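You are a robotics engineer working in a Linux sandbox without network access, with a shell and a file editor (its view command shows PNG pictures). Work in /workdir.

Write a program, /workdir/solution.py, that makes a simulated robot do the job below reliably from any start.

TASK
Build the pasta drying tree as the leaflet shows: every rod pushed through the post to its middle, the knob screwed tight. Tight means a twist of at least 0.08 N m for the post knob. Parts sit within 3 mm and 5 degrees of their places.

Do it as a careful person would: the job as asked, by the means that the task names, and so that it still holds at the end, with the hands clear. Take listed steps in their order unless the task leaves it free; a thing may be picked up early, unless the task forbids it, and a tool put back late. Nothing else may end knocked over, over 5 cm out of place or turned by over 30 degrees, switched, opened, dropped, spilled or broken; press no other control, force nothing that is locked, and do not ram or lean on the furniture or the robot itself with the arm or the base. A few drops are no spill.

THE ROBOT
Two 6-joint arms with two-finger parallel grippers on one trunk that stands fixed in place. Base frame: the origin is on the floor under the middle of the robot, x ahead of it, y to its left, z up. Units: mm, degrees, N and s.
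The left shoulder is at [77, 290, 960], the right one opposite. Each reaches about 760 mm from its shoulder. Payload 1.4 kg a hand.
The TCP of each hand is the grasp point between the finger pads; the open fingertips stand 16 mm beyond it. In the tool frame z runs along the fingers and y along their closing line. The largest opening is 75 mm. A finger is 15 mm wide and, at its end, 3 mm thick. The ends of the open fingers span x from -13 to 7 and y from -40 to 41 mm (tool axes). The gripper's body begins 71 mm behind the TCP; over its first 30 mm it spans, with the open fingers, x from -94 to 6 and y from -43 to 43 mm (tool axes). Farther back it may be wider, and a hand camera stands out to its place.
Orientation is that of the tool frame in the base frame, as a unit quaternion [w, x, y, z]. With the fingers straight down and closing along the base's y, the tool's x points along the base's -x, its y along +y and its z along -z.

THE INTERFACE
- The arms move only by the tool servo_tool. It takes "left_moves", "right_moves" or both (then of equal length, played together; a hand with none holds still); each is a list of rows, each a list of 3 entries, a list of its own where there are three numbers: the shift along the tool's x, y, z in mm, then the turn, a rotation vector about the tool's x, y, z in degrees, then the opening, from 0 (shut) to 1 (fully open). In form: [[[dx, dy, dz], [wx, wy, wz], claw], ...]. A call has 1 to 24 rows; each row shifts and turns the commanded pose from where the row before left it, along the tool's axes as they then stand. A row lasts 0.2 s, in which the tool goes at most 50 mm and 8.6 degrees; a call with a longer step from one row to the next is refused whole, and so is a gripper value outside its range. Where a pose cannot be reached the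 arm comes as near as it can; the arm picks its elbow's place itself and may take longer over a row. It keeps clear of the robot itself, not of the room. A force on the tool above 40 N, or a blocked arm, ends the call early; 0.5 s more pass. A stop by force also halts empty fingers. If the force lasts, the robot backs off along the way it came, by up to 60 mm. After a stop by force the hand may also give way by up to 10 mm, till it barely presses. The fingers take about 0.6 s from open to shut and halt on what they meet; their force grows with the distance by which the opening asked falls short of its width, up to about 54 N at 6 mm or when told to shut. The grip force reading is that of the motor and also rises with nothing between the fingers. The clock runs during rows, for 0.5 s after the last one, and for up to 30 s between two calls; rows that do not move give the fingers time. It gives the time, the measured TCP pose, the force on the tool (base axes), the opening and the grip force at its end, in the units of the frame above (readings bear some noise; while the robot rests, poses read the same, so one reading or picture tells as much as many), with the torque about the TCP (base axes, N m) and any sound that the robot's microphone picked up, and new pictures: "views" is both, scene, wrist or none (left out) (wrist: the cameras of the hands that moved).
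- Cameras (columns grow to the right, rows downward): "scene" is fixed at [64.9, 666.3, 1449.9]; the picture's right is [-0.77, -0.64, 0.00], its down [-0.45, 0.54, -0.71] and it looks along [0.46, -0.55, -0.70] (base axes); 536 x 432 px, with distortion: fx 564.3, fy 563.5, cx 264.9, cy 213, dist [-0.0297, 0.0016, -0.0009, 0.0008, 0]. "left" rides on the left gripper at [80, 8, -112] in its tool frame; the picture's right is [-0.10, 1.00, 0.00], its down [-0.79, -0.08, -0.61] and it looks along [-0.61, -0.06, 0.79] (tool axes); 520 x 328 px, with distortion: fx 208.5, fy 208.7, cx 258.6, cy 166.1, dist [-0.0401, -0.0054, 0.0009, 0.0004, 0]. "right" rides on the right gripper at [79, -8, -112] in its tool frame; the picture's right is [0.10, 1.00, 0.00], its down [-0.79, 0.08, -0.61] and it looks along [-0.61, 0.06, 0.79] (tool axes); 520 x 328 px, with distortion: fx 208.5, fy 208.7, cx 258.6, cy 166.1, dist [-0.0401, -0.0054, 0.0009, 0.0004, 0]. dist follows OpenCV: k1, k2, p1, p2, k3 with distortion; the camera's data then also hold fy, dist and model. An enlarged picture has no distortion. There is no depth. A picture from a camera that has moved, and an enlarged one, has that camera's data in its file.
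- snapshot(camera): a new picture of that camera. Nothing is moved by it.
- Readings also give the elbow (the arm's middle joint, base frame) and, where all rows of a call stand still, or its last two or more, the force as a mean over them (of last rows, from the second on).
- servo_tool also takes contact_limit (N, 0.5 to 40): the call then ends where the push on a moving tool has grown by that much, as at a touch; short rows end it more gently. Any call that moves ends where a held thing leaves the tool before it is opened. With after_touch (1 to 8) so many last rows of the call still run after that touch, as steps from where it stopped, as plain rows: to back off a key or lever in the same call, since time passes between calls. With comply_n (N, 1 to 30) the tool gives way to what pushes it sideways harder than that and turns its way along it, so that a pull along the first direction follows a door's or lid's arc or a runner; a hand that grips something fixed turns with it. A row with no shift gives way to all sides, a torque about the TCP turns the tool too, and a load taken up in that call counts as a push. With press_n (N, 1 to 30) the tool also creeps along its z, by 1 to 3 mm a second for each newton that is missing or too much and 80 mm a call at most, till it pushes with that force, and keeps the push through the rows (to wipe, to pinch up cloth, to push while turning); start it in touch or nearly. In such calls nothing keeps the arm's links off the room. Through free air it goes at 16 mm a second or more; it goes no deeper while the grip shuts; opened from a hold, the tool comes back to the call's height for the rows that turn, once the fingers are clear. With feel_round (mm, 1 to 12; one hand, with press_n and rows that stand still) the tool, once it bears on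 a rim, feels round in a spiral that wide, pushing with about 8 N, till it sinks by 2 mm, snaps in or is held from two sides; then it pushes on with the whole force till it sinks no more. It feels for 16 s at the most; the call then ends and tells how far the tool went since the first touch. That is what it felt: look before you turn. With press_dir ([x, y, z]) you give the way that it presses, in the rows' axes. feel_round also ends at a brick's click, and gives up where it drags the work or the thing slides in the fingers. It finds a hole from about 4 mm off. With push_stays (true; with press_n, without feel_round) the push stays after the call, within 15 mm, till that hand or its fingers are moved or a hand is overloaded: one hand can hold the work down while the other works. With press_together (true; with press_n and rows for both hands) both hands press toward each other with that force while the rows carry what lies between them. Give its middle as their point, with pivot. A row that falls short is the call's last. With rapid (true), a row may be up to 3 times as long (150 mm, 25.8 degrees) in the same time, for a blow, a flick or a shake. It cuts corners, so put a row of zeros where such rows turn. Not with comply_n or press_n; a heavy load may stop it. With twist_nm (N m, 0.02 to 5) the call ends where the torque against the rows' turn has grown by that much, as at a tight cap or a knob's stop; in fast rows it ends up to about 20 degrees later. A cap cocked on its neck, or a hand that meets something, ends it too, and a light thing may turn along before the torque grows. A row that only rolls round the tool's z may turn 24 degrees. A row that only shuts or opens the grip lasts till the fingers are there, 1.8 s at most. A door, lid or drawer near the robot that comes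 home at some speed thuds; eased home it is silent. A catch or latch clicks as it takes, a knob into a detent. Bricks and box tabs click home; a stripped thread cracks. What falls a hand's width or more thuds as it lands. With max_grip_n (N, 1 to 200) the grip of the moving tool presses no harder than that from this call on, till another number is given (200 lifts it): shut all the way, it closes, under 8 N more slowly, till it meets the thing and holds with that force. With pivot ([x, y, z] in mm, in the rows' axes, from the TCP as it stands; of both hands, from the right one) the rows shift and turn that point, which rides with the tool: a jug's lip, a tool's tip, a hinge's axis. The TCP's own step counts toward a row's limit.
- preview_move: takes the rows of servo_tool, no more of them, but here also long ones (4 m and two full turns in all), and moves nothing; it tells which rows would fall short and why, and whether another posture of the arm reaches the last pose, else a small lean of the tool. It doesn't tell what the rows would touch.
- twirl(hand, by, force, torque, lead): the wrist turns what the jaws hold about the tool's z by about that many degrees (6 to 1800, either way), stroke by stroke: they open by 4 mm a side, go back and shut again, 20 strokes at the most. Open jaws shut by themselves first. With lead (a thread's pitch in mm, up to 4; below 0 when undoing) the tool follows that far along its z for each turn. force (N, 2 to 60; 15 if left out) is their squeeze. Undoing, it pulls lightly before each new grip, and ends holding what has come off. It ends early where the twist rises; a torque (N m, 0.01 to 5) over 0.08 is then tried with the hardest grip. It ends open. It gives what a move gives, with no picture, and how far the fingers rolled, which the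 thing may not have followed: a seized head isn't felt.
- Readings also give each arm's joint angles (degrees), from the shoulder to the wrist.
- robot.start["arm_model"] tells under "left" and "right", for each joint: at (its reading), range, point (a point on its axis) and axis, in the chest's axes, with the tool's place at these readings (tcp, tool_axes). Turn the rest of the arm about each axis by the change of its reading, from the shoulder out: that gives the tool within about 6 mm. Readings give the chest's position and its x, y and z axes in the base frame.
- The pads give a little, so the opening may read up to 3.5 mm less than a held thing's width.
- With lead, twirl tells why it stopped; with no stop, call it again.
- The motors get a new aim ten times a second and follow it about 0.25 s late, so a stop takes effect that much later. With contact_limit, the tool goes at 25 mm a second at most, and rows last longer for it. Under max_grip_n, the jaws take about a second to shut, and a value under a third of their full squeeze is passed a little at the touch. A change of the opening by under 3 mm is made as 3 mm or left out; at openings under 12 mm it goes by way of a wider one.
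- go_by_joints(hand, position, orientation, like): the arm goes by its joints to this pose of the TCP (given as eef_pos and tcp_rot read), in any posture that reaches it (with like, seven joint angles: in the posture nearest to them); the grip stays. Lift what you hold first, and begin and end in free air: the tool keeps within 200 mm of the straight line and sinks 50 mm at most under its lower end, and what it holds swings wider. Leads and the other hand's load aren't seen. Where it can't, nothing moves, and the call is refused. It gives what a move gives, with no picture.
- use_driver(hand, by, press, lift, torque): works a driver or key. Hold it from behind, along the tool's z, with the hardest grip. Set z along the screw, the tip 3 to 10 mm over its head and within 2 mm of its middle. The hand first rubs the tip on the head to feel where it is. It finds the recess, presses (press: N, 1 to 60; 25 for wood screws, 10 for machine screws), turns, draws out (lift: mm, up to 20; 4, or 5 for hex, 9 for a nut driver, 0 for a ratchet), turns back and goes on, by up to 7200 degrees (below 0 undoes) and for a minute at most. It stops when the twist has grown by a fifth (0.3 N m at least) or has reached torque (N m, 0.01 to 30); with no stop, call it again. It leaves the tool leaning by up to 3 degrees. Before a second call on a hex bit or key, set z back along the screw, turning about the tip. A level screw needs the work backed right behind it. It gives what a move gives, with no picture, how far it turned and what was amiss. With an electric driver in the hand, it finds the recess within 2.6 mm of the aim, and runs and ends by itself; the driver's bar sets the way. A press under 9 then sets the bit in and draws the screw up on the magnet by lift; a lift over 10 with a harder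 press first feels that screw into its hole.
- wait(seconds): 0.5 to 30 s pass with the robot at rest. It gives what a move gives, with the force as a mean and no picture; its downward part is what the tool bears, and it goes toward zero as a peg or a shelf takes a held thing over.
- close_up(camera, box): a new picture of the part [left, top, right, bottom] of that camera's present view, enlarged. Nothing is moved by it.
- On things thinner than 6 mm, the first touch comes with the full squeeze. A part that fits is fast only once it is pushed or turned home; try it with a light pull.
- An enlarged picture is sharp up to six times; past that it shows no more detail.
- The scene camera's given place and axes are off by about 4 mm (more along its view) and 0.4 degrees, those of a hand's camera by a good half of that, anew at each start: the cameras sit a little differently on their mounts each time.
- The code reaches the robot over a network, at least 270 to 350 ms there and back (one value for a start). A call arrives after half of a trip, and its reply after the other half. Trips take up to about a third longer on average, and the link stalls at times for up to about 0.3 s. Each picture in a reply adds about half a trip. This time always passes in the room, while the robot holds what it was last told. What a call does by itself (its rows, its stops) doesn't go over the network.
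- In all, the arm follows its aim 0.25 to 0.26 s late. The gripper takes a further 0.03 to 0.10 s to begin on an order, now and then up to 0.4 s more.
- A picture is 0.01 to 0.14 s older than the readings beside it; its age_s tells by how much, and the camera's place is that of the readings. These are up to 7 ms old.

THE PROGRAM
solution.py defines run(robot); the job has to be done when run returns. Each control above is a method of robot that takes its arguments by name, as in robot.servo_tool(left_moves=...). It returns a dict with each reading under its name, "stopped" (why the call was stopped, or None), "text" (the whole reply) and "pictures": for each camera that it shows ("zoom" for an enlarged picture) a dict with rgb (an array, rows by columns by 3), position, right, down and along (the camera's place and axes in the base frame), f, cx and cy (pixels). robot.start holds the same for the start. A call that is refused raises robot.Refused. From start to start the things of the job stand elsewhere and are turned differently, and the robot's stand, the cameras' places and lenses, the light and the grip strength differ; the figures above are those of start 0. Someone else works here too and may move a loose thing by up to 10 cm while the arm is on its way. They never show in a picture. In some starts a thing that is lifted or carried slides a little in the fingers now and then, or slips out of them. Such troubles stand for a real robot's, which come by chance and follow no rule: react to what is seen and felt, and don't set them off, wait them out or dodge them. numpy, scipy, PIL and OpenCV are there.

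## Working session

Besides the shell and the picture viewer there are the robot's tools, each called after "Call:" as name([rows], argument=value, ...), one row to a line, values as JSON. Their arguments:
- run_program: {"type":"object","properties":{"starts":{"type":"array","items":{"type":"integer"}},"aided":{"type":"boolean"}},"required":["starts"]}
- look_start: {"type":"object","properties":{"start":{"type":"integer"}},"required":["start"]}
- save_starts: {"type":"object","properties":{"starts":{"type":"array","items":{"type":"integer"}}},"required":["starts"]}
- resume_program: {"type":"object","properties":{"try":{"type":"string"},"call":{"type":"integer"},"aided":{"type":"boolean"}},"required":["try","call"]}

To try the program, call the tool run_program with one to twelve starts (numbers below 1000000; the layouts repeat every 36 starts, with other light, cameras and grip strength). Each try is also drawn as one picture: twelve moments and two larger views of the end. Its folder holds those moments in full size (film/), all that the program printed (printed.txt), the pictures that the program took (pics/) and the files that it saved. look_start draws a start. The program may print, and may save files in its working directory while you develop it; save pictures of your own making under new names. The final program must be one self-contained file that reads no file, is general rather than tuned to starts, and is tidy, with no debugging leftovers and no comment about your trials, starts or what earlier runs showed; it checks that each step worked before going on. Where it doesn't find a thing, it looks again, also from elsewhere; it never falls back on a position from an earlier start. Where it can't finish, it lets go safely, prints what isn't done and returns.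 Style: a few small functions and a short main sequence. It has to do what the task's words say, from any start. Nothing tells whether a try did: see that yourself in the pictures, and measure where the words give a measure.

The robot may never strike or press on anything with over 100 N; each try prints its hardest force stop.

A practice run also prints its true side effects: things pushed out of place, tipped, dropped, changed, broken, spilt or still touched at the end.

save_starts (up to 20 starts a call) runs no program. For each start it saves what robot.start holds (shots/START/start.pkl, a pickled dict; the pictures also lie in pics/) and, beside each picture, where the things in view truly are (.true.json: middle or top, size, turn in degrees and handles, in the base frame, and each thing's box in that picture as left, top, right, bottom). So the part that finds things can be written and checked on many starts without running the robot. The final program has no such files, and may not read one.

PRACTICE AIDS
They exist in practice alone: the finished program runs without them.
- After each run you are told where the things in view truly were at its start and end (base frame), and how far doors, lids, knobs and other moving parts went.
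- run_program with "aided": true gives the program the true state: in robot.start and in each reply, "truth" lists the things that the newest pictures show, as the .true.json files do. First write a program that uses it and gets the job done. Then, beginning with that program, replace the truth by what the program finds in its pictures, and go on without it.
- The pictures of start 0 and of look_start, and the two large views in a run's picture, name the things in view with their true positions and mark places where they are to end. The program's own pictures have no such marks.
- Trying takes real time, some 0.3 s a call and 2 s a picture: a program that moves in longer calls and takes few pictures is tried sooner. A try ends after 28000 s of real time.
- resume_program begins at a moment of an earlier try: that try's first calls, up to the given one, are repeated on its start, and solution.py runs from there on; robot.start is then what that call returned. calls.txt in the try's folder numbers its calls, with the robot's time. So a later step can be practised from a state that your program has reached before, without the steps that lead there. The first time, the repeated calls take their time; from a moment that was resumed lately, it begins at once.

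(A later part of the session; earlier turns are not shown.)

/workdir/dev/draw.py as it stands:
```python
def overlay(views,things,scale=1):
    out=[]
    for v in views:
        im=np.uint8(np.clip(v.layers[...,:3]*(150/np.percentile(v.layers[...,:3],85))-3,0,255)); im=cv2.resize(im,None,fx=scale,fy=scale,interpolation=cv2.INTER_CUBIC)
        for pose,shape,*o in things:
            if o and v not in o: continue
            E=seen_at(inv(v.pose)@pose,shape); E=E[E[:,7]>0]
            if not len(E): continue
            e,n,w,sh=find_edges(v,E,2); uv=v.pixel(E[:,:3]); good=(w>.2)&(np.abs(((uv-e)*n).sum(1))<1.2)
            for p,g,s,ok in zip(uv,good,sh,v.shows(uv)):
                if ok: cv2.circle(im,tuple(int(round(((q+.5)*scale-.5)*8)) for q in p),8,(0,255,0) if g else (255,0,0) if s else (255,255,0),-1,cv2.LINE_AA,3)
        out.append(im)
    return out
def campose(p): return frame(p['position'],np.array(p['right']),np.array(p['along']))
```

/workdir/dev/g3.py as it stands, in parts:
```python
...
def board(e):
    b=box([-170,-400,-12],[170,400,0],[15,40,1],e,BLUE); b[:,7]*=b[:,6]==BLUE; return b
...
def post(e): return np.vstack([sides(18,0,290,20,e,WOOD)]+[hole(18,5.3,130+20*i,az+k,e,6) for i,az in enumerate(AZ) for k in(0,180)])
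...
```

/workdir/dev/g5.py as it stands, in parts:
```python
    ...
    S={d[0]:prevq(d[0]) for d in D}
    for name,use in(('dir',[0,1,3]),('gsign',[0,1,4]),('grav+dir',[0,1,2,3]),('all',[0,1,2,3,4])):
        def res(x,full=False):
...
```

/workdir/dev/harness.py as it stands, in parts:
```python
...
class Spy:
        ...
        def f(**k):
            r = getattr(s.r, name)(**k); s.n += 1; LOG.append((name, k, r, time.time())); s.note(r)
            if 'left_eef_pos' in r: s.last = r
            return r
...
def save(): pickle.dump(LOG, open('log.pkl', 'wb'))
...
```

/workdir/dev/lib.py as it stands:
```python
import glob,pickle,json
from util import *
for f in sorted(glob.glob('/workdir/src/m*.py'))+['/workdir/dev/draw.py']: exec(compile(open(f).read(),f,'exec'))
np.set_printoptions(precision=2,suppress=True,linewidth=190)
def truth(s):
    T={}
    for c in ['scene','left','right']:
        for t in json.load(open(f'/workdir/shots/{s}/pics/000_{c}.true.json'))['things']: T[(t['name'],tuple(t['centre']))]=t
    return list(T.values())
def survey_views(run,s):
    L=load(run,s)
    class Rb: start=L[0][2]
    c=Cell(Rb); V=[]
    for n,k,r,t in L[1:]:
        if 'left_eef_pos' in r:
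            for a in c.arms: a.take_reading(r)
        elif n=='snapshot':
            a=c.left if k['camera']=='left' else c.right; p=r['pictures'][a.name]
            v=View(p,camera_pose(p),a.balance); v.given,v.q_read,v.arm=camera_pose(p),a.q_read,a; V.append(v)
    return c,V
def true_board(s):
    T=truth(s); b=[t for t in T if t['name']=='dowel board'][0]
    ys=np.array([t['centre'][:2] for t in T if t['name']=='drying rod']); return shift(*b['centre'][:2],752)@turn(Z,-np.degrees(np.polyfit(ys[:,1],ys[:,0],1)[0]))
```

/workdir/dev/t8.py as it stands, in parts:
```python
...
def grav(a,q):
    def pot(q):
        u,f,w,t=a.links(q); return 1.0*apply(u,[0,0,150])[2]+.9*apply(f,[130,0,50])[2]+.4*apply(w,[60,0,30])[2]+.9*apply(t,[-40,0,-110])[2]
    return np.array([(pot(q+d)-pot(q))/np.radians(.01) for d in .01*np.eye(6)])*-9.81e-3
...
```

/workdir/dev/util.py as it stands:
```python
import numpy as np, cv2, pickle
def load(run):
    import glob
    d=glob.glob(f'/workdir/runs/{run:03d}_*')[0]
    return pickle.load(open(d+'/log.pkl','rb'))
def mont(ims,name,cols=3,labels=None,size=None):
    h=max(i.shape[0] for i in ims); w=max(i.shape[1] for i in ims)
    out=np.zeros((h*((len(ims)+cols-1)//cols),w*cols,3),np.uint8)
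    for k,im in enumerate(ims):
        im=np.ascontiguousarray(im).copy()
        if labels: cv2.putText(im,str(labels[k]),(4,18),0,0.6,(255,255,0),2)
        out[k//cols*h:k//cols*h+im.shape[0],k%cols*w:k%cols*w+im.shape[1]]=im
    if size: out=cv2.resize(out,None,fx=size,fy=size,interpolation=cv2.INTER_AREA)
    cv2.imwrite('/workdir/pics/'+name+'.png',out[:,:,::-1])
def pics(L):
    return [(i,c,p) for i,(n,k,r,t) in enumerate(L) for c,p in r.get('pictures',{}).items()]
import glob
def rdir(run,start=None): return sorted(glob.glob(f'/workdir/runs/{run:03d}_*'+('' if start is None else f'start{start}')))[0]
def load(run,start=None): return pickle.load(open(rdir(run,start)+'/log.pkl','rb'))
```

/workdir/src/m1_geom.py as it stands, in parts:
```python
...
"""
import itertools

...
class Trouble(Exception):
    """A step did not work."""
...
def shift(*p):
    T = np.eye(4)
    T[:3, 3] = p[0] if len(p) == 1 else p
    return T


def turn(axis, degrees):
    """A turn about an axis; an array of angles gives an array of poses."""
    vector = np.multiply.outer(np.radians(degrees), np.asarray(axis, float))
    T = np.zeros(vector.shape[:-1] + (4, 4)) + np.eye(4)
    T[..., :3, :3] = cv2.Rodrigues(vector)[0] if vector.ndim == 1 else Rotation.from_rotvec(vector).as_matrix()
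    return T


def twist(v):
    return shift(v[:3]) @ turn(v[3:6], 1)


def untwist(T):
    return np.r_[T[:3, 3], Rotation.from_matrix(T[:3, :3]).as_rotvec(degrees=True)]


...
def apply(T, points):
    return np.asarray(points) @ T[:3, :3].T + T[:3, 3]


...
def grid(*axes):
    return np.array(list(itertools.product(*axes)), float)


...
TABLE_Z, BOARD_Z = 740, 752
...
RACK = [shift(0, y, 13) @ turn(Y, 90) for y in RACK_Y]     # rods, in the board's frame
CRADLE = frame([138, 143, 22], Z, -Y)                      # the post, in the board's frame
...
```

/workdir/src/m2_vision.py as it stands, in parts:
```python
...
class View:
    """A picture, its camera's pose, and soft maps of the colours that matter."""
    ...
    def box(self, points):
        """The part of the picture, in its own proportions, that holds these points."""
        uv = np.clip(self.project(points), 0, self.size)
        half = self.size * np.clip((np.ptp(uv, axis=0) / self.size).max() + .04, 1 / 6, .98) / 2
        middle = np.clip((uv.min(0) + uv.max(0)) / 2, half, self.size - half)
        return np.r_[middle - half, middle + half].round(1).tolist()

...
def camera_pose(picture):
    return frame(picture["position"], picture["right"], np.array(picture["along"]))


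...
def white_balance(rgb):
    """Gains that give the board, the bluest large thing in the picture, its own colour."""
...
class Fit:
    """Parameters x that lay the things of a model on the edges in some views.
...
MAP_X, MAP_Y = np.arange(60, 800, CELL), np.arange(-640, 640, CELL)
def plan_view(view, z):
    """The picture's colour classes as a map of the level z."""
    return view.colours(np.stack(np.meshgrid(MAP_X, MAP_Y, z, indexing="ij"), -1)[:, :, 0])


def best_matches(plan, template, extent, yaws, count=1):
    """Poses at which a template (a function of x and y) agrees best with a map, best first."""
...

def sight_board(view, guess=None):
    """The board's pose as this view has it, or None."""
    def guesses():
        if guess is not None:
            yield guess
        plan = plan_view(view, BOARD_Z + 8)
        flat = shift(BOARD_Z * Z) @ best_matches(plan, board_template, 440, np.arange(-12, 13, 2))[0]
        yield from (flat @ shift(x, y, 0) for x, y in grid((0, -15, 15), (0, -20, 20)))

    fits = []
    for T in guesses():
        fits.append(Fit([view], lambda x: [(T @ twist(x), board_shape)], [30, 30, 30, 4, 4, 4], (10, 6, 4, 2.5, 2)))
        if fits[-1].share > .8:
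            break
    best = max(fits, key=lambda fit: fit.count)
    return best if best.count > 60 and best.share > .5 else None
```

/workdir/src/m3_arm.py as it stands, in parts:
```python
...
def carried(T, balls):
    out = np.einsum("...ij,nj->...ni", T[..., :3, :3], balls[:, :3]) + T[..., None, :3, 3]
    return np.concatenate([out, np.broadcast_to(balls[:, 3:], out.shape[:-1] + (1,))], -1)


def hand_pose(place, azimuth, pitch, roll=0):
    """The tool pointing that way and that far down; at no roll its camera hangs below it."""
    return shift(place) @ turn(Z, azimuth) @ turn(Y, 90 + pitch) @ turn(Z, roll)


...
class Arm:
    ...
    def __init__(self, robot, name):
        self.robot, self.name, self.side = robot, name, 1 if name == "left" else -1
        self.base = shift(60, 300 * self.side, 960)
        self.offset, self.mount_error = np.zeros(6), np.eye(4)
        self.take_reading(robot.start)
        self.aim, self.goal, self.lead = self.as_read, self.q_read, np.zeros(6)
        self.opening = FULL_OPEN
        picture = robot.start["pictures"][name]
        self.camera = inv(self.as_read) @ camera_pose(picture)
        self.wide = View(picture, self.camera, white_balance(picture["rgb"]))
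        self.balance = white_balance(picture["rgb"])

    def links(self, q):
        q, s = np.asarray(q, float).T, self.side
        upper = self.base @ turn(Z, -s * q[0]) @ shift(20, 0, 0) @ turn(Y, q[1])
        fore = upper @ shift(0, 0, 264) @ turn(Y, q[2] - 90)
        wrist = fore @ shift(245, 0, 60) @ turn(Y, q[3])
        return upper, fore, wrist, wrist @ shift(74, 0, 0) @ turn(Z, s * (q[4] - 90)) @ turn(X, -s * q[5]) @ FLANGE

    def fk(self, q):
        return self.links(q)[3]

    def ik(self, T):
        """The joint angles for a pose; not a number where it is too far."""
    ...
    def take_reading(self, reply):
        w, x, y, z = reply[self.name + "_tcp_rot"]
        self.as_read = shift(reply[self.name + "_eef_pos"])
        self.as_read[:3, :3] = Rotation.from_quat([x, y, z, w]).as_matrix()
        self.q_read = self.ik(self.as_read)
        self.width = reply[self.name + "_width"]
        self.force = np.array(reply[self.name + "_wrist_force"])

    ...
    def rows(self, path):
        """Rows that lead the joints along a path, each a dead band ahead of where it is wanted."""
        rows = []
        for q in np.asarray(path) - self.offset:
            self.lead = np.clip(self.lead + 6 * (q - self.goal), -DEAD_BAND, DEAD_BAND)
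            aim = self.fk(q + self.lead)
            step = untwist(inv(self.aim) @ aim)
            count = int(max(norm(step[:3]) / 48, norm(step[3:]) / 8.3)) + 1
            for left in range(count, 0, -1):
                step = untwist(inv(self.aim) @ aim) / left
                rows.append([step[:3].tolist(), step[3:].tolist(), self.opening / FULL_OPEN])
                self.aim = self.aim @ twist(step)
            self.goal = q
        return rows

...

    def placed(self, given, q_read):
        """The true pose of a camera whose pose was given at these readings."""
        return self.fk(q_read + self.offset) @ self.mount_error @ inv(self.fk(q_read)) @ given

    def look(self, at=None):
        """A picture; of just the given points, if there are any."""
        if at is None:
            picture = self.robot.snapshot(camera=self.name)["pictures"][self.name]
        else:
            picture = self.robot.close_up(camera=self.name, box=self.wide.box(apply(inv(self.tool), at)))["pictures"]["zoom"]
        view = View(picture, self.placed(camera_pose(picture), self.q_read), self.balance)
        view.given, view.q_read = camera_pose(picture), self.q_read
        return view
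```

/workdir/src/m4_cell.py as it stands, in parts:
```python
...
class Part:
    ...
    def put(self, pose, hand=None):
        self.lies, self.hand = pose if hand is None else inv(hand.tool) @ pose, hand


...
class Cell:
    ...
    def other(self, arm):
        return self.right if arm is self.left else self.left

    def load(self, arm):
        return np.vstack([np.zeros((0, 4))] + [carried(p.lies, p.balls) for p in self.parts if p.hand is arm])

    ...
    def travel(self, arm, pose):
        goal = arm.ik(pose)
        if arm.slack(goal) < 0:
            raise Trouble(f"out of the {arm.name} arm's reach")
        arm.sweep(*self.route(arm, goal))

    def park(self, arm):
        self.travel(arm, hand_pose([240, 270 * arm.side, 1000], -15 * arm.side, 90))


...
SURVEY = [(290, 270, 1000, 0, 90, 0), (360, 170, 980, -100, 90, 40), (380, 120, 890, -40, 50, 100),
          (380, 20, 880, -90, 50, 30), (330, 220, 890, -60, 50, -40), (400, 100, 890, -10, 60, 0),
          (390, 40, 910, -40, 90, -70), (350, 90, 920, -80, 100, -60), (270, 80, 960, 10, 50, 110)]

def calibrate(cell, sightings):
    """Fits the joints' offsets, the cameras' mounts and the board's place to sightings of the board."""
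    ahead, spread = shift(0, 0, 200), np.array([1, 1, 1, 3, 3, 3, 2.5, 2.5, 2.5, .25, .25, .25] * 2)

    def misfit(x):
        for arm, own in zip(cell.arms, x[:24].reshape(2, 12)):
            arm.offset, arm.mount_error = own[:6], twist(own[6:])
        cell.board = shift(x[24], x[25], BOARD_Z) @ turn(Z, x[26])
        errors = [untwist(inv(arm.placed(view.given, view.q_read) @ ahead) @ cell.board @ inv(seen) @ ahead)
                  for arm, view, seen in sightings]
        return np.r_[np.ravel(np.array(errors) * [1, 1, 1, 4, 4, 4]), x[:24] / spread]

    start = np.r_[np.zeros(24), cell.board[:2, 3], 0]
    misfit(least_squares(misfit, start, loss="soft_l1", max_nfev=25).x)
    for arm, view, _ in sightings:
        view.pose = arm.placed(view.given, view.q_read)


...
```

```bash
cd /workdir; python3 - <<'E'
s=open('src/m4_cell.py').read()
a=s.index('def calibrate'); b=s.index('def survey')
s=s[:a]+'''def find_mount(arm, views):
    """Corrects the camera's place on the hand by where the open fingers show in its pictures."""
    own = [copy.copy(view) for view in views]
    for view in own:
        view.pose = arm.camera
    fit = Fit(own, lambda x: [(inv(shift(x)), fingers_shape)], [3, 3, 3], (10, 6, 3, 2))
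    return fit.x if fit.share > .7 else np.zeros(3)


def calibrate(cell, sightings, mounts):
    """Fits the joints' offsets, the cameras' mounts and the board's place to sightings of the board."""
    expected = np.ravel([np.r_[np.zeros(6), mount, np.zeros(3)] for mount in mounts])
    spread = np.array([1, 1, 1, 3, 3, 3, .5, .5, 1, .25, .25, .25] * 2)
    terms = []
    for arm, view, fit in sightings:
        seen = inv(view.pose) @ fit.poses[0]
        wobble = np.array([untwist(inv(seen) @ twist(d) @ seen) for d in np.diag([.7, .7, .7, .15, .15, .15])])
        terms.append((arm, view, inv(seen), np.linalg.cholesky(inv(2 * inv(fit.information) + wobble.T @ wobble))))

    def misfit(x):
        for arm, own in zip(cell.arms, x[:24].reshape(2, 12)):
            arm.offset, arm.mount_error = own[:6], twist(own[6:])
        cell.board = shift(x[24], x[25], BOARD_Z) @ turn(Z, x[26])
        errors = np.array([untwist(unseen @ inv(arm.placed(view.given, view.q_read)) @ cell.board) @ weight
                           for arm, view, unseen, weight in terms])
        errors /= (1 + (errors ** 2).sum(1, keepdims=True) / 30) ** .35
        return np.r_[errors.ravel(), (x[:24] - expected) / spread]

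    misfit(least_squares(misfit, np.r_[expected, cell.board[:2, 3], 0], max_nfev=30).x)


'''+s[b:]
open('src/m4_cell.py','w').write(s)
s=open('src/m1_geom.py').read()
s=s.replace("import itertools","import copy\nimport itertools")
open('src/m1_geom.py','w').write(s)
E
cd dev; cat > t11.py <<'E'
from lib import *
import time,sys
for s in (0,3,4,7,9,13,15,16):
    c,V=survey_views(10,s); t0=time.time()
    first = [sight_board(View(p, camera_pose(p), white_balance(p["rgb"]))) for p in c.robot.start["pictures"].values()]
    c.board = shift(*np.median([fit.poses[0][:2, 3] for fit in first if fit],0), BOARD_Z)
    mounts=[find_mount(a,[v for v in V if v.arm is a]) for a in c.arms]; TB=true_board(s)
    print('--',s,[None if f is None else untwist(inv(TB)@f.poses[0])[[0,1,5]].round() for f in first])
    for it in range(3):
        S=[(v.arm,v,sight_board(v,c.board) if it==0 else Fit([v],lambda x:[(c.board@twist(x),board_shape)],[30,30,30,4,4,4],(3,2,2) if it>1 else (6,3,2))) for v in V]; S=[x for x in S if x[2]]
        calibrate(c,S,mounts)
        for v in V: v.pose=v.arm.placed(v.given,v.q_read)
        print(it,len(S),untwist(inv(TB)@c.board)[[0,1,5]],c.left.offset,c.right.offset,'%.1f'%(time.time()-t0))
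    print(np.array([Fit([v],lambda x:[(c.board@twist(x),board_shape)],[.01]*6,(2,)).share for v in V])); print(np.array([x[2].share for x in S]))
    pickle.dump((c,V),open(f'/tmp/cv{s}.pkl','wb')) if 0 else None
    np.save(f'/tmp/cal{s}.npy',np.r_[c.left.offset,untwist(c.left.mount_error),c.right.offset,untwist(c.right.mount_error),untwist(c.board)])
    if s==3: mont(overlay(V,[(c.board,board_shape)]),'a',4)
E
python3 t11.py
```

```text
-- 0 [array([ 8., -2., -0.]), array([  8., -21.,  -1.]), array([5., 8., 4.])]
0 17 [-0.09  3.62  0.28] [-0.24  0.24  0.16  0.23  0.55 -4.05] [-0.53  0.25  0.19 -0.8  -2.47 -1.8 ] 10.8
1 18 [-0.21  4.09  0.39] [-0.25  0.03  0.33  0.18  0.6  -3.96] [-0.65  0.33  0.06 -0.72 -2.66 -1.89] 12.2
2 18 [-0.27  3.97  0.44] [-0.26 -0.03  0.45  0.09  0.58 -3.9 ] [-0.68  0.27  0.13 -0.76 -2.67 -1.97] 13.7
[0.25 0.77 0.6  0.56 0.43 0.6  0.77 0.73 0.58 0.2  0.71 0.68 0.26 0.17 0.54 0.63 0.64 0.28]
[0.88 0.92 0.74 0.67 0.64 0.76 0.85 0.84 0.8  0.85 0.81 0.75 0.52 0.63 0.69 0.76 0.79 0.73]
-- 3 [array([10., -4., -0.]), array([ 3., 28.,  3.]), array([-14.,   6.,   4.])]
0 13 [  0.65 -16.35  -2.42] [ 4.31 -0.6   0.32 -3.18  4.44 -2.93] [-2.58 -0.41  0.75  3.07  0.    2.97] 13.3
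1 18 [  2.65 -21.55  -3.1 ] [ 4.63 -0.46  0.08 -3.71  4.29 -3.3 ] [-2.71 -0.24  1.21  2.56  0.56  3.54] 15.2
2 18 [  2.58 -21.52  -3.09] [ 4.55 -0.48  0.09 -3.7   4.15 -3.29] [-2.72 -0.24  1.25  2.52  0.54  3.52] 17.0
[0.58 0.77 0.76 0.69 0.53 0.57 0.66 0.74 0.73 0.38 0.59 0.31 0.11 0.57 0.17 0.8  0.54 0.49]
[0.88 1.   0.81 0.87 0.61 0.73 0.86 0.85 0.82 0.88 0.86 0.59 0.39 0.67 0.62 0.81 0.83 0.76]
-- 4 [array([ -9., -15.,  -0.]), array([ 1., -7., -3.]), array([-4., -6., -5.])]
0 18 [ 3.58 -6.18 -0.39] [-0.4   0.07  0.4  -1.44 -1.57  3.46] [-0.37  0.24  0.3  -0.61  1.77 -2.76] 9.9
1 18 [ 3.45 -7.11 -0.36] [-0.24  0.02  0.54 -1.52 -1.44  3.65] [-0.42  0.1   0.26 -0.46  1.76 -2.97] 11.4
2 18 [ 3.88 -7.24 -0.4 ] [-0.28  0.01  0.46 -1.44 -1.45  3.55] [-0.44  0.15  0.16 -0.43  1.82 -2.91] 13.0
[0.36 0.56 0.79 0.46 0.22 0.6  0.79 0.66 0.49 0.19 0.42 0.59 0.24 0.2  0.61 0.58 0.8  0.41]
[0.84 0.93 0.82 0.61 0.52 0.71 0.84 0.84 0.72 0.81 0.89 0.62 0.59 0.67 0.65 0.83 0.84 0.65]
-- 7 [array([ 8., -4., -1.]), array([3., 2., 1.]), array([-7.,  1., -1.])]
0 17 [-5.4  -7.82 -1.53] [ 1.58  0.02  0.04 -1.17  0.73  1.04] [-1.68 -0.14  0.81  1.75 -0.02  0.94] 8.0
1 18 [-5.56 -8.17 -1.58] [ 1.62 -0.02  0.02 -1.15  0.72  1.03] [-1.78 -0.08  0.89  1.67  0.12  0.98] 9.4
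2 18 [-5.68 -8.13 -1.59] [ 1.63 -0.03  0.05 -1.17  0.74  1.02] [-1.77 -0.05  0.84  1.72  0.11  0.99] 10.8
[0.79 0.76 0.7  0.38 0.48 0.55 0.82 0.69 0.55 0.37 0.56 0.69 0.49 0.35 0.61 0.68 0.75 0.79]
[0.85 0.88 0.75 0.51 0.47 0.67 0.88 0.88 0.84 0.9  0.81 0.7  0.69 0.49 0.62 0.85 0.88 0.81]
-- 9 [array([12.,  3., -0.]), array([-31.,  -8.,   3.]), array([8., 4., 0.])]
0 17 [6.97 7.03 0.92] [-1.72  0.2   0.31 -0.35 -1.37 -0.97] [ 0.29 -0.03  0.04 -2.83 -0.72  1.86] 9.8
1 18 [6.94 7.09 0.91] [-1.72  0.2   0.31 -0.35 -1.37 -0.98] [ 0.29 -0.07  0.1  -2.86 -0.73  1.84] 11.1
2 18 [6.99 7.1  0.93] [-1.73  0.19  0.32 -0.35 -1.37 -0.97] [ 0.3  -0.08  0.11 -2.88 -0.72  1.83] 12.4
[0.43 0.59 0.71 0.36 0.33 0.66 0.79 0.73 0.51 0.32 0.45 0.68 0.33 0.23 0.61 0.72 0.73 0.58]
[0.87 0.89 0.76 0.61 0.55 0.69 0.87 0.89 0.8  0.86 0.78 0.74 0.65 0.64 0.67 0.82 0.86 0.74]
-- 13 [array([-15.,   4.,  -1.]), array([ 1., -5., -3.]), array([ -5., -19.,  -2.])]
0 12 [-4.7   5.64  1.11] [-0.61  0.26  0.34  1.88  1.41  2.21] [ 1.61 -0.06  0.49 -0.92  1.8  -2.51] 10.0
1 18 [-5.13  5.34  1.22] [-0.56  0.07  0.51  1.9   1.47  2.33] [ 1.48  0.16  0.02 -0.44  1.87 -2.84] 11.5
2 18 [-5.16  5.31  1.21] [-0.55  0.07  0.51  1.9   1.47  2.33] [ 1.48  0.15  0.03 -0.43  1.86 -2.83] 12.9
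[0.26 0.53 0.63 0.51 0.31 0.47 0.78 0.73 0.47 0.17 0.45 0.63 0.4  0.26 0.46 0.61 0.73 0.45]
[0.88 0.91 0.81 0.65 0.58 0.66 0.81 0.81 0.8  0.86 0.8  0.72 0.66 0.68 0.7  0.83 0.84 0.73]
-- 15 [array([-2.,  7., -0.]), array([-1., -8., -1.]), array([-3.,  7.,  0.])]
0 18 [ 4.47 -3.41 -0.54] [ 0.02  0.    0.32 -1.76 -0.4  -0.87] [-1.   -0.26  1.02 -1.23 -0.75 -1.11] 8.0
1 18 [ 4.77 -3.46 -0.41] [ 0.08  0.04  0.27 -1.73 -0.3  -0.65] [-0.95 -0.11  0.64 -0.93 -0.73 -1.25] 9.5
2 18 [ 4.91 -3.04 -0.38] [ 0.03  0.02  0.3  -1.74 -0.31 -0.67] [-0.87 -0.1   0.55 -0.85 -0.7  -1.23] 10.9
[0.25 0.83 0.7  0.53 0.3  0.5  0.75 0.73 0.5  0.31 0.71 0.58 0.25 0.32 0.66 0.65 0.77 0.56]
[0.86 0.92 0.8  0.75 0.57 0.76 0.83 0.82 0.73 0.87 0.83 0.76 0.69 0.69 0.69 0.81 0.8  0.68]
-- 16 [array([-3., 13., -0.]), array([11.,  7.,  2.]), array([-5.,  8.,  0.])]
0 14 [-5.65 -6.17 -2.03] [ 1.6   0.29 -0.11 -1.42  0.03 -0.64] [-2.38  0.58  0.75  2.42 -0.44  1.46] 8.5
1 18 [-5.17 -6.96 -1.96] [ 1.71  0.2  -0.13 -1.44  0.09 -0.54] [-2.43  0.49  0.67  2.52 -0.34  1.24] 9.9
2 18 [-5.12 -7.   -1.95] [ 1.72  0.2  -0.13 -1.45  0.09 -0.53] [-2.44  0.5   0.65  2.53 -0.34  1.23] 11.1
[0.65 0.52 0.75 0.36 0.36 0.59 0.73 0.64 0.44 0.46 0.47 0.58 0.43 0.35 0.66 0.75 0.8  0.34]
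[0.86 0.9  0.79 0.54 0.47 0.81 0.85 0.86 0.78 0.88 0.8  0.58 0.6  0.54 0.68 0.84 0.83 0.8 ]
```

```bash
cd /workdir/dev; cat >> lib.py <<'E'
def calibrated(s,run=10):
    c,V=survey_views(run,s); x=np.load(f'/tmp/cal{s}.npy')
    for a,o in zip(c.arms,x[:24].reshape(2,12)): a.offset=o[:6]; a.mount_error=twist(o[6:])
    c.board=twist(x[24:])
    for v in V: v.pose=v.arm.placed(v.given,v.q_read)
    return c,V
E
cat > t12.py <<'E'
from lib import *
from t8 import grav
ALL={}
for s in (0,3,4,7,9,13,15,16):
    c,V=calibrated(s); TB=true_board(s); T=[]; prev={}
    for v in V:
        fit=Fit([v],lambda x:[(c.board@twist(x),board_shape)],[30,30,30,4,4,4],(6,3,2,2)); seen=inv(v.pose)@fit.poses[0]
        wob=np.array([untwist(inv(seen)@twist(d)@seen) for d in np.diag([.7,.7,.7,.15,.15,.15])])
        d=np.sign(v.q_read-prev.get(v.arm.name,v.q_read)); prev[v.arm.name]=v.q_read
        T.append((v.arm.side,v.q_read,inv(v.arm.fk(v.q_read))@v.given,inv(seen),np.linalg.cholesky(inv(2*inv(fit.information)+wob.T@wob)),grav(v.arm,v.q_read),d,fit.share))
    ALL[s]=(T,TB,np.load(f'/tmp/cal{s}.npy'))
pickle.dump(ALL,open('/tmp/all.pkl','wb'))
E
python3 t12.py; cat > t13.py <<'E'
from lib import *
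ALL=pickle.load(open('/tmp/all.pkl','rb')); c,V=survey_views(10,0)
for s,(T,TB,cal) in ALL.items():
  print('--',s)
  for a,o in zip(c.arms,cal[:24].reshape(2,12)):
    for name,sp in(('joints',[.001]*6),('base',[20,20,20,2,2,.001])):
        def res(x):
            return np.r_[np.ravel([untwist(un@inv(a.base@twist(x[12:])@inv(a.base)@a.fk(q+x[:6])@twist(x[6:12])@cam)@TB)@w for sd,q,cam,un,w,g,d,sh in T if sd==a.side]),(x-np.r_[np.zeros(6),o[6:9],np.zeros(9)])/np.r_[[3]*6,.5,.5,1,.25,.25,.25,sp]]
        r=least_squares(res,np.r_[o,np.zeros(6)],loss='soft_l1',f_scale=2,x_scale='jac'); print(a.name[0],name,'%.0f'%r.cost,r.x[:6],r.x[12:17] if name=='base' else '')
E
python3 t13.py
```

```text
-- 0
l joints 39 [ 0.11  0.25 -0.13  0.34  0.6  -4.01] 
l base 22 [-0.12  0.27  0.63 -0.04  0.22 -4.2 ] [ 1.04 -3.52  0.33  0.31 -0.67]
r joints 41 [-1.07 -0.05  0.64 -0.84 -2.71 -1.98] 
r base 21 [-1.17  0.33  0.64 -0.92 -3.33 -1.95] [-1.67 -0.3  -1.78 -0.52 -0.99]
-- 3
l joints 94 [ 2.63 -2.85  3.18 -4.51  3.91 -2.32] 
l base 21 [ 1.24  0.17  0.2  -3.94  4.11 -3.49] [-17.03  -6.27   1.01  -0.1   -0.59]
r joints 86 [-1.12  2.11 -1.92  3.28  0.89  2.1 ] 
r base 25 [-0.46 -0.27  1.1   3.04  0.38  2.77] [14.43  3.1  -3.79 -0.23 -0.63]
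-- 4
l joints 48 [-0.8  -1.1   2.23 -1.99 -1.46  3.33] 
l base 15 [-0.65  0.38  1.11 -2.06 -2.09  3.65] [-5.05  4.17  2.08  0.5  -0.85]
r joints 46 [ 0.46 -0.    0.29 -0.48  1.73 -2.49] 
r base 21 [-0.05  0.4   0.61 -0.64  1.34 -2.96] [-1.62  4.34 -1.25 -0.2  -0.94]
-- 7
l joints 34 [ 0.44 -0.61  0.98 -1.42  0.66  1.26] 
l base 16 [-0.12  0.06  0.41 -1.49  0.39  0.95] [-6.89 -1.21  0.4   0.29 -0.52]
r joints 56 [-0.88  1.22 -0.82  1.83  0.24  0.38] 
r base 17 [-0.5  -0.3   1.54  1.13  0.05  0.64] [10.3   2.22  2.35 -0.15  0.03]
-- 9
l joints 30 [-0.61 -0.04  0.67 -0.45 -1.41 -0.84] 
l base 14 [-0.71  0.39  0.66 -0.54 -2.   -0.81] [-1.32 -0.   -0.51  0.45 -0.84]
r joints 72 [ 0.   -1.51  2.22 -3.29 -0.84  2.27] 
r base 23 [-0.6   0.32  0.62 -3.38 -1.08  1.84] [-11.73  -1.06   1.29  -0.14  -0.69]
-- 13
l joints 65 [-0.37  1.43 -1.47  2.4   1.54  1.41] 
l base 16 [0.27 0.24 0.99 1.75 1.02 2.02] [11.15  0.04 -1.41  0.21 -0.91]
r joints 64 [ 0.63  0.02  0.02 -0.42  1.81 -2.51] 
r base 19 [-0.08  0.55  0.42 -0.45  1.25 -3.16] [-1.87  5.57 -3.68 -0.22 -1.43]
-- 15
l joints 49 [-0.02 -1.19  2.09 -2.35 -0.44 -0.48] 
l base 18 [-0.51  0.67  0.77 -2.27 -0.8  -0.8 ] [-7.47 -2.32  2.08  0.36 -0.96]
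r joints 34 [-0.4  -0.61  1.32 -1.13 -0.77 -1.21] 
r base 20 [-0.65 -0.18  1.1  -1.02 -1.17 -1.35] [-2.2   1.22 -2.3  -0.29 -0.82]
-- 16
l joints 59 [ 0.47 -0.42  0.96 -1.73 -0.    0.05] 
l base 23 [-0.34  0.46  0.39 -1.98 -0.36 -0.47] [-9.24 -2.54  1.47  0.42 -0.78]
r joints 70 [-1.44  1.9  -1.29  2.81 -0.18  0.4 ] 
r base 18 [-0.62  0.17  1.27  2.1  -0.76  1.15] [12.91 -0.57  1.58 -0.52 -0.25]
```

```bash
cd /workdir/dev; cat > t14.py <<'E'
from lib import *
for s in (0,3,13):
    L=load(10,s); c,V=survey_views(10,s)
    for a in c.arms:
        out=[]
        for n,k,r,t in L:
            if 'left_eef_pos' in r:
                a.take_reading(r); q=np.array(r[a.name+'_joint angles'])[[0,1,3,4,5,6]]; out.append(np.r_[a.as_read[:3,3]-a.fk(q)[:3,3],a.q_read-q,np.array(r[a.name+'_elbow'])-a.links(q)[1][:3,3]])
        print(s,a.name,np.mean(out,0),np.std(out,0))
E
python3 t14.py
```

```text
0 left [ 0.14 -0.01  0.01 -0.    0.01 -0.02 -0.01  0.01 -0.02  0.    0.2  -0.01] [0.2  0.2  0.18 0.04 0.05 0.05 0.06 0.04 0.08 0.28 0.31 0.22]
0 right [-0.05 -0.05 -0.02  0.01 -0.01  0.01  0.01  0.01  0.01  0.02 -0.16  0.12] [0.19 0.17 0.26 0.04 0.07 0.07 0.08 0.05 0.05 0.29 0.18 0.21]
3 left [ 0.07 -0.   -0.03  0.    0.01 -0.   -0.01  0.01  0.01  0.04  0.05  0.19] [0.23 0.15 0.22 0.04 0.05 0.05 0.04 0.06 0.06 0.31 0.29 0.27]
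3 right [-0.03  0.01 -0.02 -0.02 -0.    0.01  0.01 -0.03 -0.03 -0.14  0.07  0.17] [0.23 0.17 0.18 0.04 0.05 0.05 0.05 0.04 0.04 0.32 0.23 0.27]
13 left [-0.01 -0.07  0.05  0.01 -0.01 -0.   -0.01 -0.01  0.01 -0.1   0.1  -0.05] [0.22 0.18 0.18 0.04 0.05 0.05 0.05 0.05 0.06 0.26 0.3  0.24]
13 right [-0.02  0.07 -0.03  0.02 -0.    0.01 -0.01 -0.   -0.   -0.02  0.02  0.09] [0.19 0.2  0.2  0.05 0.05 0.07 0.08 0.05 0.05 0.26 0.25 0.22]
```

```bash
cd /workdir/dev; cat > t15.py <<'E'
from lib import *
from scipy.sparse import lil_matrix
ALL=pickle.load(open('/tmp/all.pkl','rb')); c,V=survey_views(10,0)
S=[]
for s,(T,TB,cal) in ALL.items():
  for a,o in zip(c.arms,cal[:24].reshape(2,12)):
    t=[x for x in T if x[0]==a.side]; S.append((s,a,o,TB,*[np.array([x[k] for x in t]) for k in range(1,7)]))
print('gravity torque rms',np.vstack([x[8] for x in S]).std(0),np.vstack([x[8] for x in S]).mean(0))
def one(d,x,u):
    s,a,o,TB,q,cam,un,w,g,dr=d
    E=un@inv(shift(x[12:15])@a.fk(q+x[:6]+u[:6]*g+u[6:12]*np.tanh(g/.03)+u[12:18]*dr)@twist(x[6:12])@cam)@TB
    e=np.einsum('ni,nij->nj',np.c_[E[:,:3,3],Rotation.from_matrix(E[:,:3,:3]).as_rotvec(degrees=True)],w)
    return np.r_[e.ravel(),(x-np.r_[np.zeros(6),o[6:9],np.zeros(6)])/np.r_[[3]*6,.5,.5,1,.25,.25,.25,20,20,20]]
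for name,m in(('none',[0,0,0]),('grav',[1,0,0]),('grav+sign',[1,1,0]),('grav+dir',[1,0,1]),('all',[1,1,1])):
    m=np.repeat(m,6)
    def res(x): return np.concatenate([one(d,x[18+15*k:33+15*k],x[:18]*m) for k,d in enumerate(S)]+[x[:18]/2])
    sp=lil_matrix((69*16+18,18+240)); sp[:,:18]=1
    for k in range(16): sp[69*k:69*k+69,18+15*k:33+15*k]=1
    from scipy.optimize._numdiff import approx_derivative,group_columns
    gr=group_columns(sp); x=np.r_[np.zeros(18),np.ravel([np.r_[d[2],0,0,0] for d in S])]
    for it in range(8):
        r=res(x); J=approx_derivative(res,x,'2-point',abs_step=1e-4,sparsity=(sp,gr)).toarray(); w=1/np.sqrt(1+(r/2)**2); H=J.T@(J*w[:,None]); x=x-np.linalg.solve(H,J.T@(w*r))
    r=res(x); print(name,'cost/arm %.1f'%(4*(np.sqrt(1+(r/2)**2)-1).sum()/16),x[:18]*m,'\n   +-',np.sqrt(np.diag(inv(H)))[:18]*m)
    if name=='all':
        P=x[18:].reshape(16,15); print(P.mean(0),'\n',P.std(0))
        for d,p in zip(S,P):
            a=d[1]; q=a.ik(hand_pose([380,250*a.side,800],0,90)); print(d[0],a.name[0],p[:6],p[12:],a.fk(q+p[:6])[:3,3]+p[12:]-a.fk(q)[:3,3])
E
python3 t15.py
```

```text
gravity torque rms [0.   1.75 0.15 0.35 0.16 0.01] [0.   6.15 4.58 0.37 0.   0.  ]
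none cost/arm 28.5 [0. 0. 0. 0. 0. 0. 0. 0. 0. 0. 0. 0. 0. 0. 0. 0. 0. 0.] 
   +- [0. 0. 0. 0. 0. 0. 0. 0. 0. 0. 0. 0. 0. 0. 0. 0. 0. 0.]
grav cost/arm 25.1 [ 0.    0.1   0.1   0.36 -0.23  0.03  0.    0.    0.    0.    0.    0.    0.    0.    0.    0.    0.    0.  ] 
   +- [2.   0.01 0.08 0.06 0.12 1.37 0.   0.   0.   0.   0.   0.   0.   0.   0.   0.   0.   0.  ]
grav+sign cost/arm 24.4 [ 0.    0.11 -0.04  0.33 -0.02 -0.91  0.   -1.14  0.75  0.12 -0.04  0.07  0.    0.    0.    0.    0.    0.  ] 
   +- [2.   0.01 0.1  0.07 0.19 2.02 2.   0.72 0.81 0.03 0.03 0.09 0.   0.   0.   0.   0.   0.  ]
grav+dir cost/arm 22.1 [ 0.    0.1   0.4   0.18  0.01 -0.76  0.    0.    0.    0.    0.    0.   -0.09 -0.12 -0.04  0.    0.01 -0.11] 
   +- [2.   0.01 0.12 0.07 0.16 1.41 0.   0.   0.   0.   0.   0.   0.02 0.03 0.02 0.02 0.03 0.02]
all cost/arm 21.2 [ 0.    0.11  0.65  0.01 -0.18 -0.81  0.   -0.97 -2.08  0.12  0.12  0.02 -0.09 -0.1   0.02  0.02  0.09 -0.11] 
   +- [2.   0.01 0.15 0.09 0.19 2.02 2.   0.72 0.95 0.03 0.05 0.1  0.02 0.03 0.03 0.02 0.04 0.02]
[-0.39 -0.13 -0.26 -0.32  0.37 -0.57 -0.39  0.76 -0.39  0.02 -0.19 -0.01 -0.73  0.15 -1.11] 
 [0.57 0.26 0.28 1.9  1.57 2.27 2.33 2.24 2.76 0.27 0.11 0.04 8.68 4.13 1.57]
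0 l [-0.16 -0.13 -0.37  0.32  0.75 -4.33] [ 1.72 -4.76 -1.1 ] [3.74 1.4  0.86]
0 r [-1.33  0.13 -0.54 -0.63 -2.57 -2.27] [-2.27  2.1  -1.32] [ 3.81  1.02 -0.55]
3 l [ 1.32 -0.48 -0.67 -3.54  4.31 -3.4 ] [-15.54  -6.72  -0.71] [ 5.82 -2.39  2.08]
3 r [-0.58 -0.55 -0.01  3.39  0.91  2.55] [14.41  5.28 -4.89] [ 2.79 -0.18  0.8 ]
4 l [-0.9   0.11 -0.   -1.71 -1.34  3.29] [-5.75  1.55  1.4 ] [ 1.5  -0.63 -0.11]
4 r [-0.09 -0.11 -0.45 -0.3   1.9  -3.13] [-1.35  6.13 -1.57] [ 4.07 -1.62  0.08]
7 l [-0.16 -0.22 -0.52 -1.15  0.87  0.82] [-6.07 -2.92 -1.3 ] [ 3.25 -1.34  0.56]
7 r [-0.38 -0.42  0.39  1.7   0.21  0.66] [10.96  2.61 -1.59] [ 2.86 -0.72  0.89]
9 l [-0.93  0.02 -0.29 -0.28 -1.3  -1.14] [-1.48 -2.61 -1.28] [ 1.86 -0.66 -0.58]
9 r [-0.64 -0.09 -0.33 -3.06 -0.65  1.66] [-11.36   0.64   0.48] [4.18 2.14 0.14]
13 l [ 0.15 -0.37 -0.    2.07  1.59  1.79] [11.59 -2.07 -2.31] [4.57 1.35 1.17]
13 r [-0.17 -0.25 -0.61 -0.18  1.96 -3.4 ] [-1.45  7.92 -2.6 ] [ 5.   -0.55  0.34]
15 l [-0.62  0.14 -0.27 -1.86 -0.16 -0.98] [-6.99 -3.63  1.15] [ 2.64 -1.03 -0.06]
15 r [-0.72 -0.42 -0.08 -0.67 -0.58 -1.54] [-2.43  2.98 -2.28] [ 2.41  0.02 -0.26]
16 l [-0.49  0.25 -0.49 -1.82  0.22 -0.77] [-8.57 -4.59  1.23] [ 2.05 -1.95  0.06]
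16 r [-0.6   0.28  0.06  2.55 -0.24  1.04] [12.94  0.49 -1.08] [ 1.66 -2.87 -0.44]
```

```bash
cd /workdir; python3 - <<'E'
s=open('src/m3_arm.py').read()
s=s.replace('''        self.base = shift(60, 300 * self.side, 960)
        self.offset, self.mount_error = np.zeros(6), np.eye(4)
''','''        self.base = self.base_as_read = shift(60, 300 * self.side, 960)
        self.offset = np.zeros(6)
''')
s=s.replace('''        self.camera = inv(self.as_read) @ camera_pose(picture)
        self.wide = View(picture, self.camera, white_balance(picture["rgb"]))
        self.balance = white_balance(picture["rgb"])
''','''        self.camera = self.camera_as_read = inv(self.as_read) @ camera_pose(picture)
        self.balance = white_balance(picture["rgb"])
        self.wide = View(picture, np.eye(4), self.balance)
''')
s=s.replace("self.q_read = self.ik(self.as_read)","self.q_read = self.ik(self.base @ inv(self.base_as_read) @ self.as_read)")
s=s.replace("aim = self.fk(q + self.lead)","aim = self.base_as_read @ inv(self.base) @ self.fk(q + self.lead)")
a=s.index('    def placed')
s=s[:a]+'''    def look(self, at=None):
        """A picture; enlarged to just these points, if any are given."""
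        pose = self.tool @ self.camera
        if at is None:
            picture = self.robot.snapshot(camera=self.name)["pictures"][self.name]
        else:
            picture = self.robot.close_up(camera=self.name, box=self.wide.box(apply(inv(pose), at)))["pictures"]["zoom"]
        view = View(picture, pose, self.balance)
        view.arm, view.q_read = self, self.q_read
        return view
'''
open('src/m3_arm.py','w').write(s)
s=open('src/m4_cell.py').read()
a=s.index('def find_mount')
s=s[:a]+'''def find_mount(arm, views):
    """How far the camera sits from its given place, by where the open fingers show in its pictures."""
    own = [copy.copy(view) for view in views if view.arm is arm]
    for view in own:
        view.pose = arm.camera_as_read
    fit = Fit(own, lambda x: [(inv(shift(x)), fingers_shape)], [3, 3, 3], (10, 6, 3, 2))
    return fit.x if fit.share > .7 else np.zeros(3)


def calibrate(cell, sightings, mounts):
    """Fits each arm's joint offsets, base and camera mount, and the board's place, to sightings of the board."""
    expected = np.ravel([np.r_[np.zeros(9), mount, np.zeros(3)] for mount in mounts])
    spread = np.array([.7, .7, .7, 3, 3, 3, 15, 15, 4, .5, .5, 1, .3, .3, .3] * 2)
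    usual = [arm.ik(hand_pose([380, 250 * arm.side, 800], 0, 90)) for arm in cell.arms]
    terms = []
    for view, fit in sightings:
        seen = inv(view.pose) @ fit.poses[0]
        wobble = np.array([untwist(inv(seen) @ twist(d) @ seen) for d in np.diag([.7, .7, .7, .15, .15, .15])])
        terms.append((view, inv(seen), np.linalg.cholesky(inv(2 * inv(fit.information) + wobble.T @ wobble))))

    def misfit(x):
        astray = []
        for arm, own, q in zip(cell.arms, x[:30].reshape(2, 15), usual):
            arm.offset, arm.base = own[:6], shift(own[6:9]) @ arm.base_as_read
            arm.camera = twist(own[9:]) @ arm.camera_as_read
            astray += list((arm.fk(q + arm.offset) - arm.fk(q))[:3, 3] + own[6:9])
        cell.board = shift(x[30], x[31], BOARD_Z) @ turn(Z, x[32])
        errors = np.array([untwist(unseen @ inv(view.arm.camera_at(view.q_read)) @ cell.board) @ weight
                           for view, unseen, weight in terms])
        errors /= (1 + (errors ** 2).sum(1, keepdims=True) / 30) ** .35
        return np.r_[errors.ravel(), (x[:30] - expected) / spread, np.array(astray) / 3]

    misfit(least_squares(misfit, np.r_[expected, cell.board[:2, 3], 0], x_scale="jac", max_nfev=30).x)


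def calibrate_on(cell, views):
    mounts = [find_mount(arm, views) for arm in cell.arms]
    sightings = [(view, sight_board(view, cell.board)) for view in views]
    for reaches in ((6, 3, 2), (3, 2, 2), None):
        sightings = [(view, fit) for view, fit in sightings if fit and fit.share > .5]
        if min(sum(view.arm is arm for view, _ in sightings) for arm in cell.arms) < 3:
            raise Trouble("the board was not found")
        calibrate(cell, sightings, mounts)
        for view in views:
            view.pose = view.arm.camera_at(view.q_read)
        if reaches:
            sightings = [(view, fit_board(view, cell.board, reaches)) for view in views]


def look_round(cell):
    """Pictures of the board from many sides, by both hands."""
    views = []
    for arm in cell.arms:
        cell.park(cell.other(arm))
        for x, y, z, azimuth, pitch, roll in SURVEY:
            with contextlib.suppress(Trouble):
                cell.travel(arm, hand_pose([x, y * arm.side, z], azimuth * arm.side, pitch, roll * arm.side))
                views.append(arm.look())
    cell.park(cell.right)
    return views


def search(cell, views, part, template, level, yaws, tries):
    """Seeks a lying part all over the table: where the pictures agree on its colour, then by its outline."""
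    plans = np.array([plan_view(view, BOARD_Z + level) for view in views])
    wood = plans[..., 1].sum(0) / (plans.sum((0, 3)) + .5)
    cells = grid(MAP_X, MAP_Y, [BOARD_Z + level])
    known = np.vstack([carried(p.pose, p.balls) for p in cell.parts if p.lies is not None and p is not part])
    free = (cdist(cells[:, :2], known[:, :2]) - known[:, 3]).min(1) > 0
    x, y, _ = apply(inv(cell.board), cells).T
    plan = (wood ** 2 * (free & (np.abs(x) < 260) & (np.abs(y) < 500)).reshape(wood.shape))[..., None]
    return best_matches(plan, template, 128, yaws, tries)


def survey(cell):
    """Finds the board and all parts, and calibrates both arms on the way."""
    pictures = cell.robot.start["pictures"].values()
    first = [sight_board(View(p, camera_pose(p), white_balance(p["rgb"]))) for p in pictures]
    places = [fit.poses[0][:2, 3] for fit in first if fit]
    cell.board = shift(*(np.median(places, 0) if places else (400, 0)), BOARD_Z)
    views = look_round(cell)
    calibrate_on(cell, views)
    cell.post.put(cell.board @ CRADLE)
    for rod, place in zip(cell.rods, RACK):
        rod.put(cell.board @ place)
    return views
'''
open('src/m4_cell.py','w').write(s)
s=open('src/m3_arm.py').read()
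s=s.replace('''    def look(self, at=None):''','''    def camera_at(self, q_read):
        return self.fk(q_read + self.offset) @ self.camera

    def look(self, at=None):''').replace("pose = self.tool @ self.camera","pose = self.camera_at(self.q_read)")
open('src/m3_arm.py','w').write(s)
s=open('src/m2_vision.py').read()
s=s.replace('''def sight_board(''','''def fit_board(view, guess, reaches):
    return Fit([view], lambda x: [(guess @ twist(x), board_shape)], [30, 30, 30, 4, 4, 4], reaches)


def sight_board(''').replace("Fit([view], lambda x: [(T @ twist(x), board_shape)], [30, 30, 30, 4, 4, 4], (10, 6, 4, 2.5, 2))","fit_board(view, T, (10, 6, 4, 2.5, 2))")
open('src/m2_vision.py','w').write(s)
s=open('src/m1_geom.py').read()
s=s.replace("import copy\n","import contextlib\nimport copy\n")
open('src/m1_geom.py','w').write(s)
s=open('dev/lib.py').read()
s=s.replace("v=View(p,camera_pose(p),a.balance); v.given,v.q_read,v.arm=camera_pose(p),a.q_read,a","v=View(p,a.camera_at(a.q_read),a.balance); v.q_read,v.arm=a.q_read,a")
s=s[:s.index('def calibrated')]+'''def calibrated(s,run=10):
    c,V=survey_views(run,s); A,c.board=pickle.load(open(f'/tmp/cal{s}.pkl','rb'))
    for a,o in zip(c.arms,A): a.offset,a.base,a.camera=o
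    for v in V: v.pose=v.arm.camera_at(v.q_read)
    c.post.put(c.board @ CRADLE)
    for rod, place in zip(c.rods, RACK): rod.put(c.board @ place)
    return c,V
'''
open('dev/lib.py','w').write(s)
E
cd dev; cat > t11.py <<'E'
from lib import *
import time,sys
for s in (0,3,4,7,9,13,15,16):
    c,V=survey_views(10,s); t0=time.time()
    first = [sight_board(View(p, camera_pose(p), white_balance(p["rgb"]))) for p in c.robot.start["pictures"].values()]
    c.board = shift(*np.median([fit.poses[0][:2, 3] for fit in first if fit],0), BOARD_Z); TB=true_board(s)
    calibrate_on(c,V)
    print(s,untwist(inv(TB)@c.board)[[0,1,5]],c.left.offset,c.right.offset,'%.1f'%(time.time()-t0))
    print(np.array([Fit([v],lambda x:[(c.board@twist(x),board_shape)],[.01]*6,(2,)).share for v in V]))
    pickle.dump(([(a.offset,a.base,a.camera) for a in c.arms],c.board),open(f'/tmp/cal{s}.pkl','wb'))
E
python3 t11.py
```

```text
0 [ 1.9  -0.4   0.31] [-0.48  0.04  0.56 -0.03  0.62 -4.23] [-1.2   0.17  0.5  -0.94 -2.72 -2.3 ] 12.2
[0.41 0.88 0.77 0.46 0.45 0.67 0.76 0.72 0.55 0.71 0.78 0.71 0.2  0.2  0.65 0.58 0.57 0.25]
3 [0.06 2.42 0.21] [ 0.93 -0.31  0.21 -3.9   4.19 -3.57] [ 0.24 -0.52  1.28  2.82  0.23  3.47] 14.5
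[0.61 0.83 0.77 0.6  0.54 0.64 0.61 0.77 0.75 0.71 0.53 0.49 0.24 0.51 0.45 0.81 0.58 0.67]
4 [ 2.76  0.59 -0.28] [-0.69  0.17  0.58 -1.67 -1.43  3.24] [-0.52  0.16  0.33 -0.53  1.84 -3.08] 11.3
[0.41 0.62 0.81 0.38 0.25 0.68 0.68 0.51 0.51 0.23 0.67 0.61 0.18 0.23 0.65 0.56 0.75 0.5 ]
7 [2.24 1.38 0.08] [-0.25 -0.19  0.46 -1.51  0.73  0.81] [-0.42  0.01  0.93  1.62  0.2   0.8 ] 9.2
[0.79 0.79 0.75 0.32 0.48 0.64 0.81 0.73 0.74 0.55 0.68 0.73 0.47 0.32 0.65 0.81 0.75 0.81]
9 [ 2.46 -0.36 -0.14] [-0.71  0.25  0.62 -0.66 -1.41 -0.96] [-0.89  0.07  0.39 -3.22 -0.72  1.72] 11.4
[0.5  0.68 0.69 0.39 0.39 0.66 0.73 0.66 0.46 0.36 0.62 0.76 0.34 0.29 0.62 0.71 0.73 0.5 ]
13 [ 1.4  -0.62  0.  ] [0.01 0.   0.72 1.91 1.48 1.7 ] [-0.19 -0.04  0.34 -0.46  1.85 -3.21] 11.7
[0.48 0.61 0.73 0.41 0.33 0.61 0.73 0.61 0.51 0.62 0.6  0.66 0.25 0.25 0.64 0.69 0.69 0.44]
15 [3.15 0.82 0.07] [-0.77  0.28  0.54 -2.19 -0.25 -1.07] [-0.91 -0.14  0.7  -0.93 -0.7  -1.53] 10.1
[0.37 0.76 0.78 0.4  0.33 0.61 0.76 0.53 0.48 0.56 0.84 0.73 0.09 0.27 0.68 0.61 0.68 0.54]
16 [3.51 2.39 0.05] [-0.5   0.11  0.46 -1.96  0.19 -0.66] [-0.63  0.4   0.9   2.38 -0.32  1.06] 10.1
[0.59 0.7  0.78 0.34 0.32 0.73 0.74 0.77 0.34 0.64 0.7  0.57 0.37 0.37 0.66 0.64 0.76 0.4 ]
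```

```bash
cd /workdir/dev; cat > t12.py <<'E'
from lib import *
from t8 import grav
R=[];SH=[];OFF=[]
for s in (0,3,4,7,9,13,15,16):
    c,V=calibrated(s)
    for v in V:
        f=fit_board(v,c.board,(6,3,2,2)); a=v.arm; Ct=c.board@inv(f.poses[0])@v.pose
        R.append(untwist(inv(v.pose@inv(a.camera))@Ct@inv(a.camera))*([1,a.side,1,a.side,1,a.side])); SH.append(f.share)
R=np.array(R).reshape(16,9,6)
for k in range(9): print(SURVEY[k],np.median(R[:,k],0),np.median(np.abs(R[:,k]-np.median(R[:,k],0)),0)*1.48,np.mean(SH[k::9]).round(2))
c,V=calibrated(15); W=[V[k] for k in(0,9,13,12)]
mont([overlay([v],[(fit_board(v,c.board,(6,3,2,2)).poses[0],board_shape)],2)[0][:500] for v in W],'a',2)
E
python3 t12.py
```

```text
(290, 270, 1000, 0, 90, 0) [ 1.77 -1.59 -0.78  0.02 -0.69  0.01] [1.85 0.67 1.03 0.08 0.27 0.17] 0.86
(360, 170, 980, -100, 90, 40) [-1.13 -0.26 -1.22 -0.13  0.19 -0.18] [1.27 0.95 0.87 0.07 0.22 0.09] 0.87
(380, 120, 890, -40, 50, 100) [-0.51 -0.32 -0.13 -0.11  0.12  0.16] [1.06 1.33 0.93 0.27 0.16 0.18] 0.73
(380, 20, 880, -90, 50, 30) [ 2.09 -3.76 -6.03  0.16  0.57  0.21] [5.3  2.95 4.   0.43 0.85 0.4 ] 0.64
(330, 220, 890, -60, 50, -40) [ 0.2  -0.58  0.46  0.22 -0.28  0.5 ] [0.68 0.57 0.8  0.08 0.11 0.11] 0.59
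(400, 100, 890, -10, 60, 0) [-0.36  1.07  0.94  0.08 -0.01  0.25] [1.7  0.67 0.56 0.14 0.2  0.18] 0.7
(390, 40, 910, -40, 90, -70) [ 0.34  0.26  0.29 -0.09 -0.21  0.02] [0.87 0.77 0.55 0.13 0.14 0.15] 0.83
(350, 90, 920, -80, 100, -60) [-0.69 -0.11  1.26 -0.15 -0.27 -0.37] [0.48 0.91 0.28 0.17 0.07 0.13] 0.84
(270, 80, 960, 10, 50, 110) [-0.24 -3.59  2.24 -0.55  0.47  0.1 ] [2.47 1.95 1.12 0.29 0.31 0.21] 0.76
```

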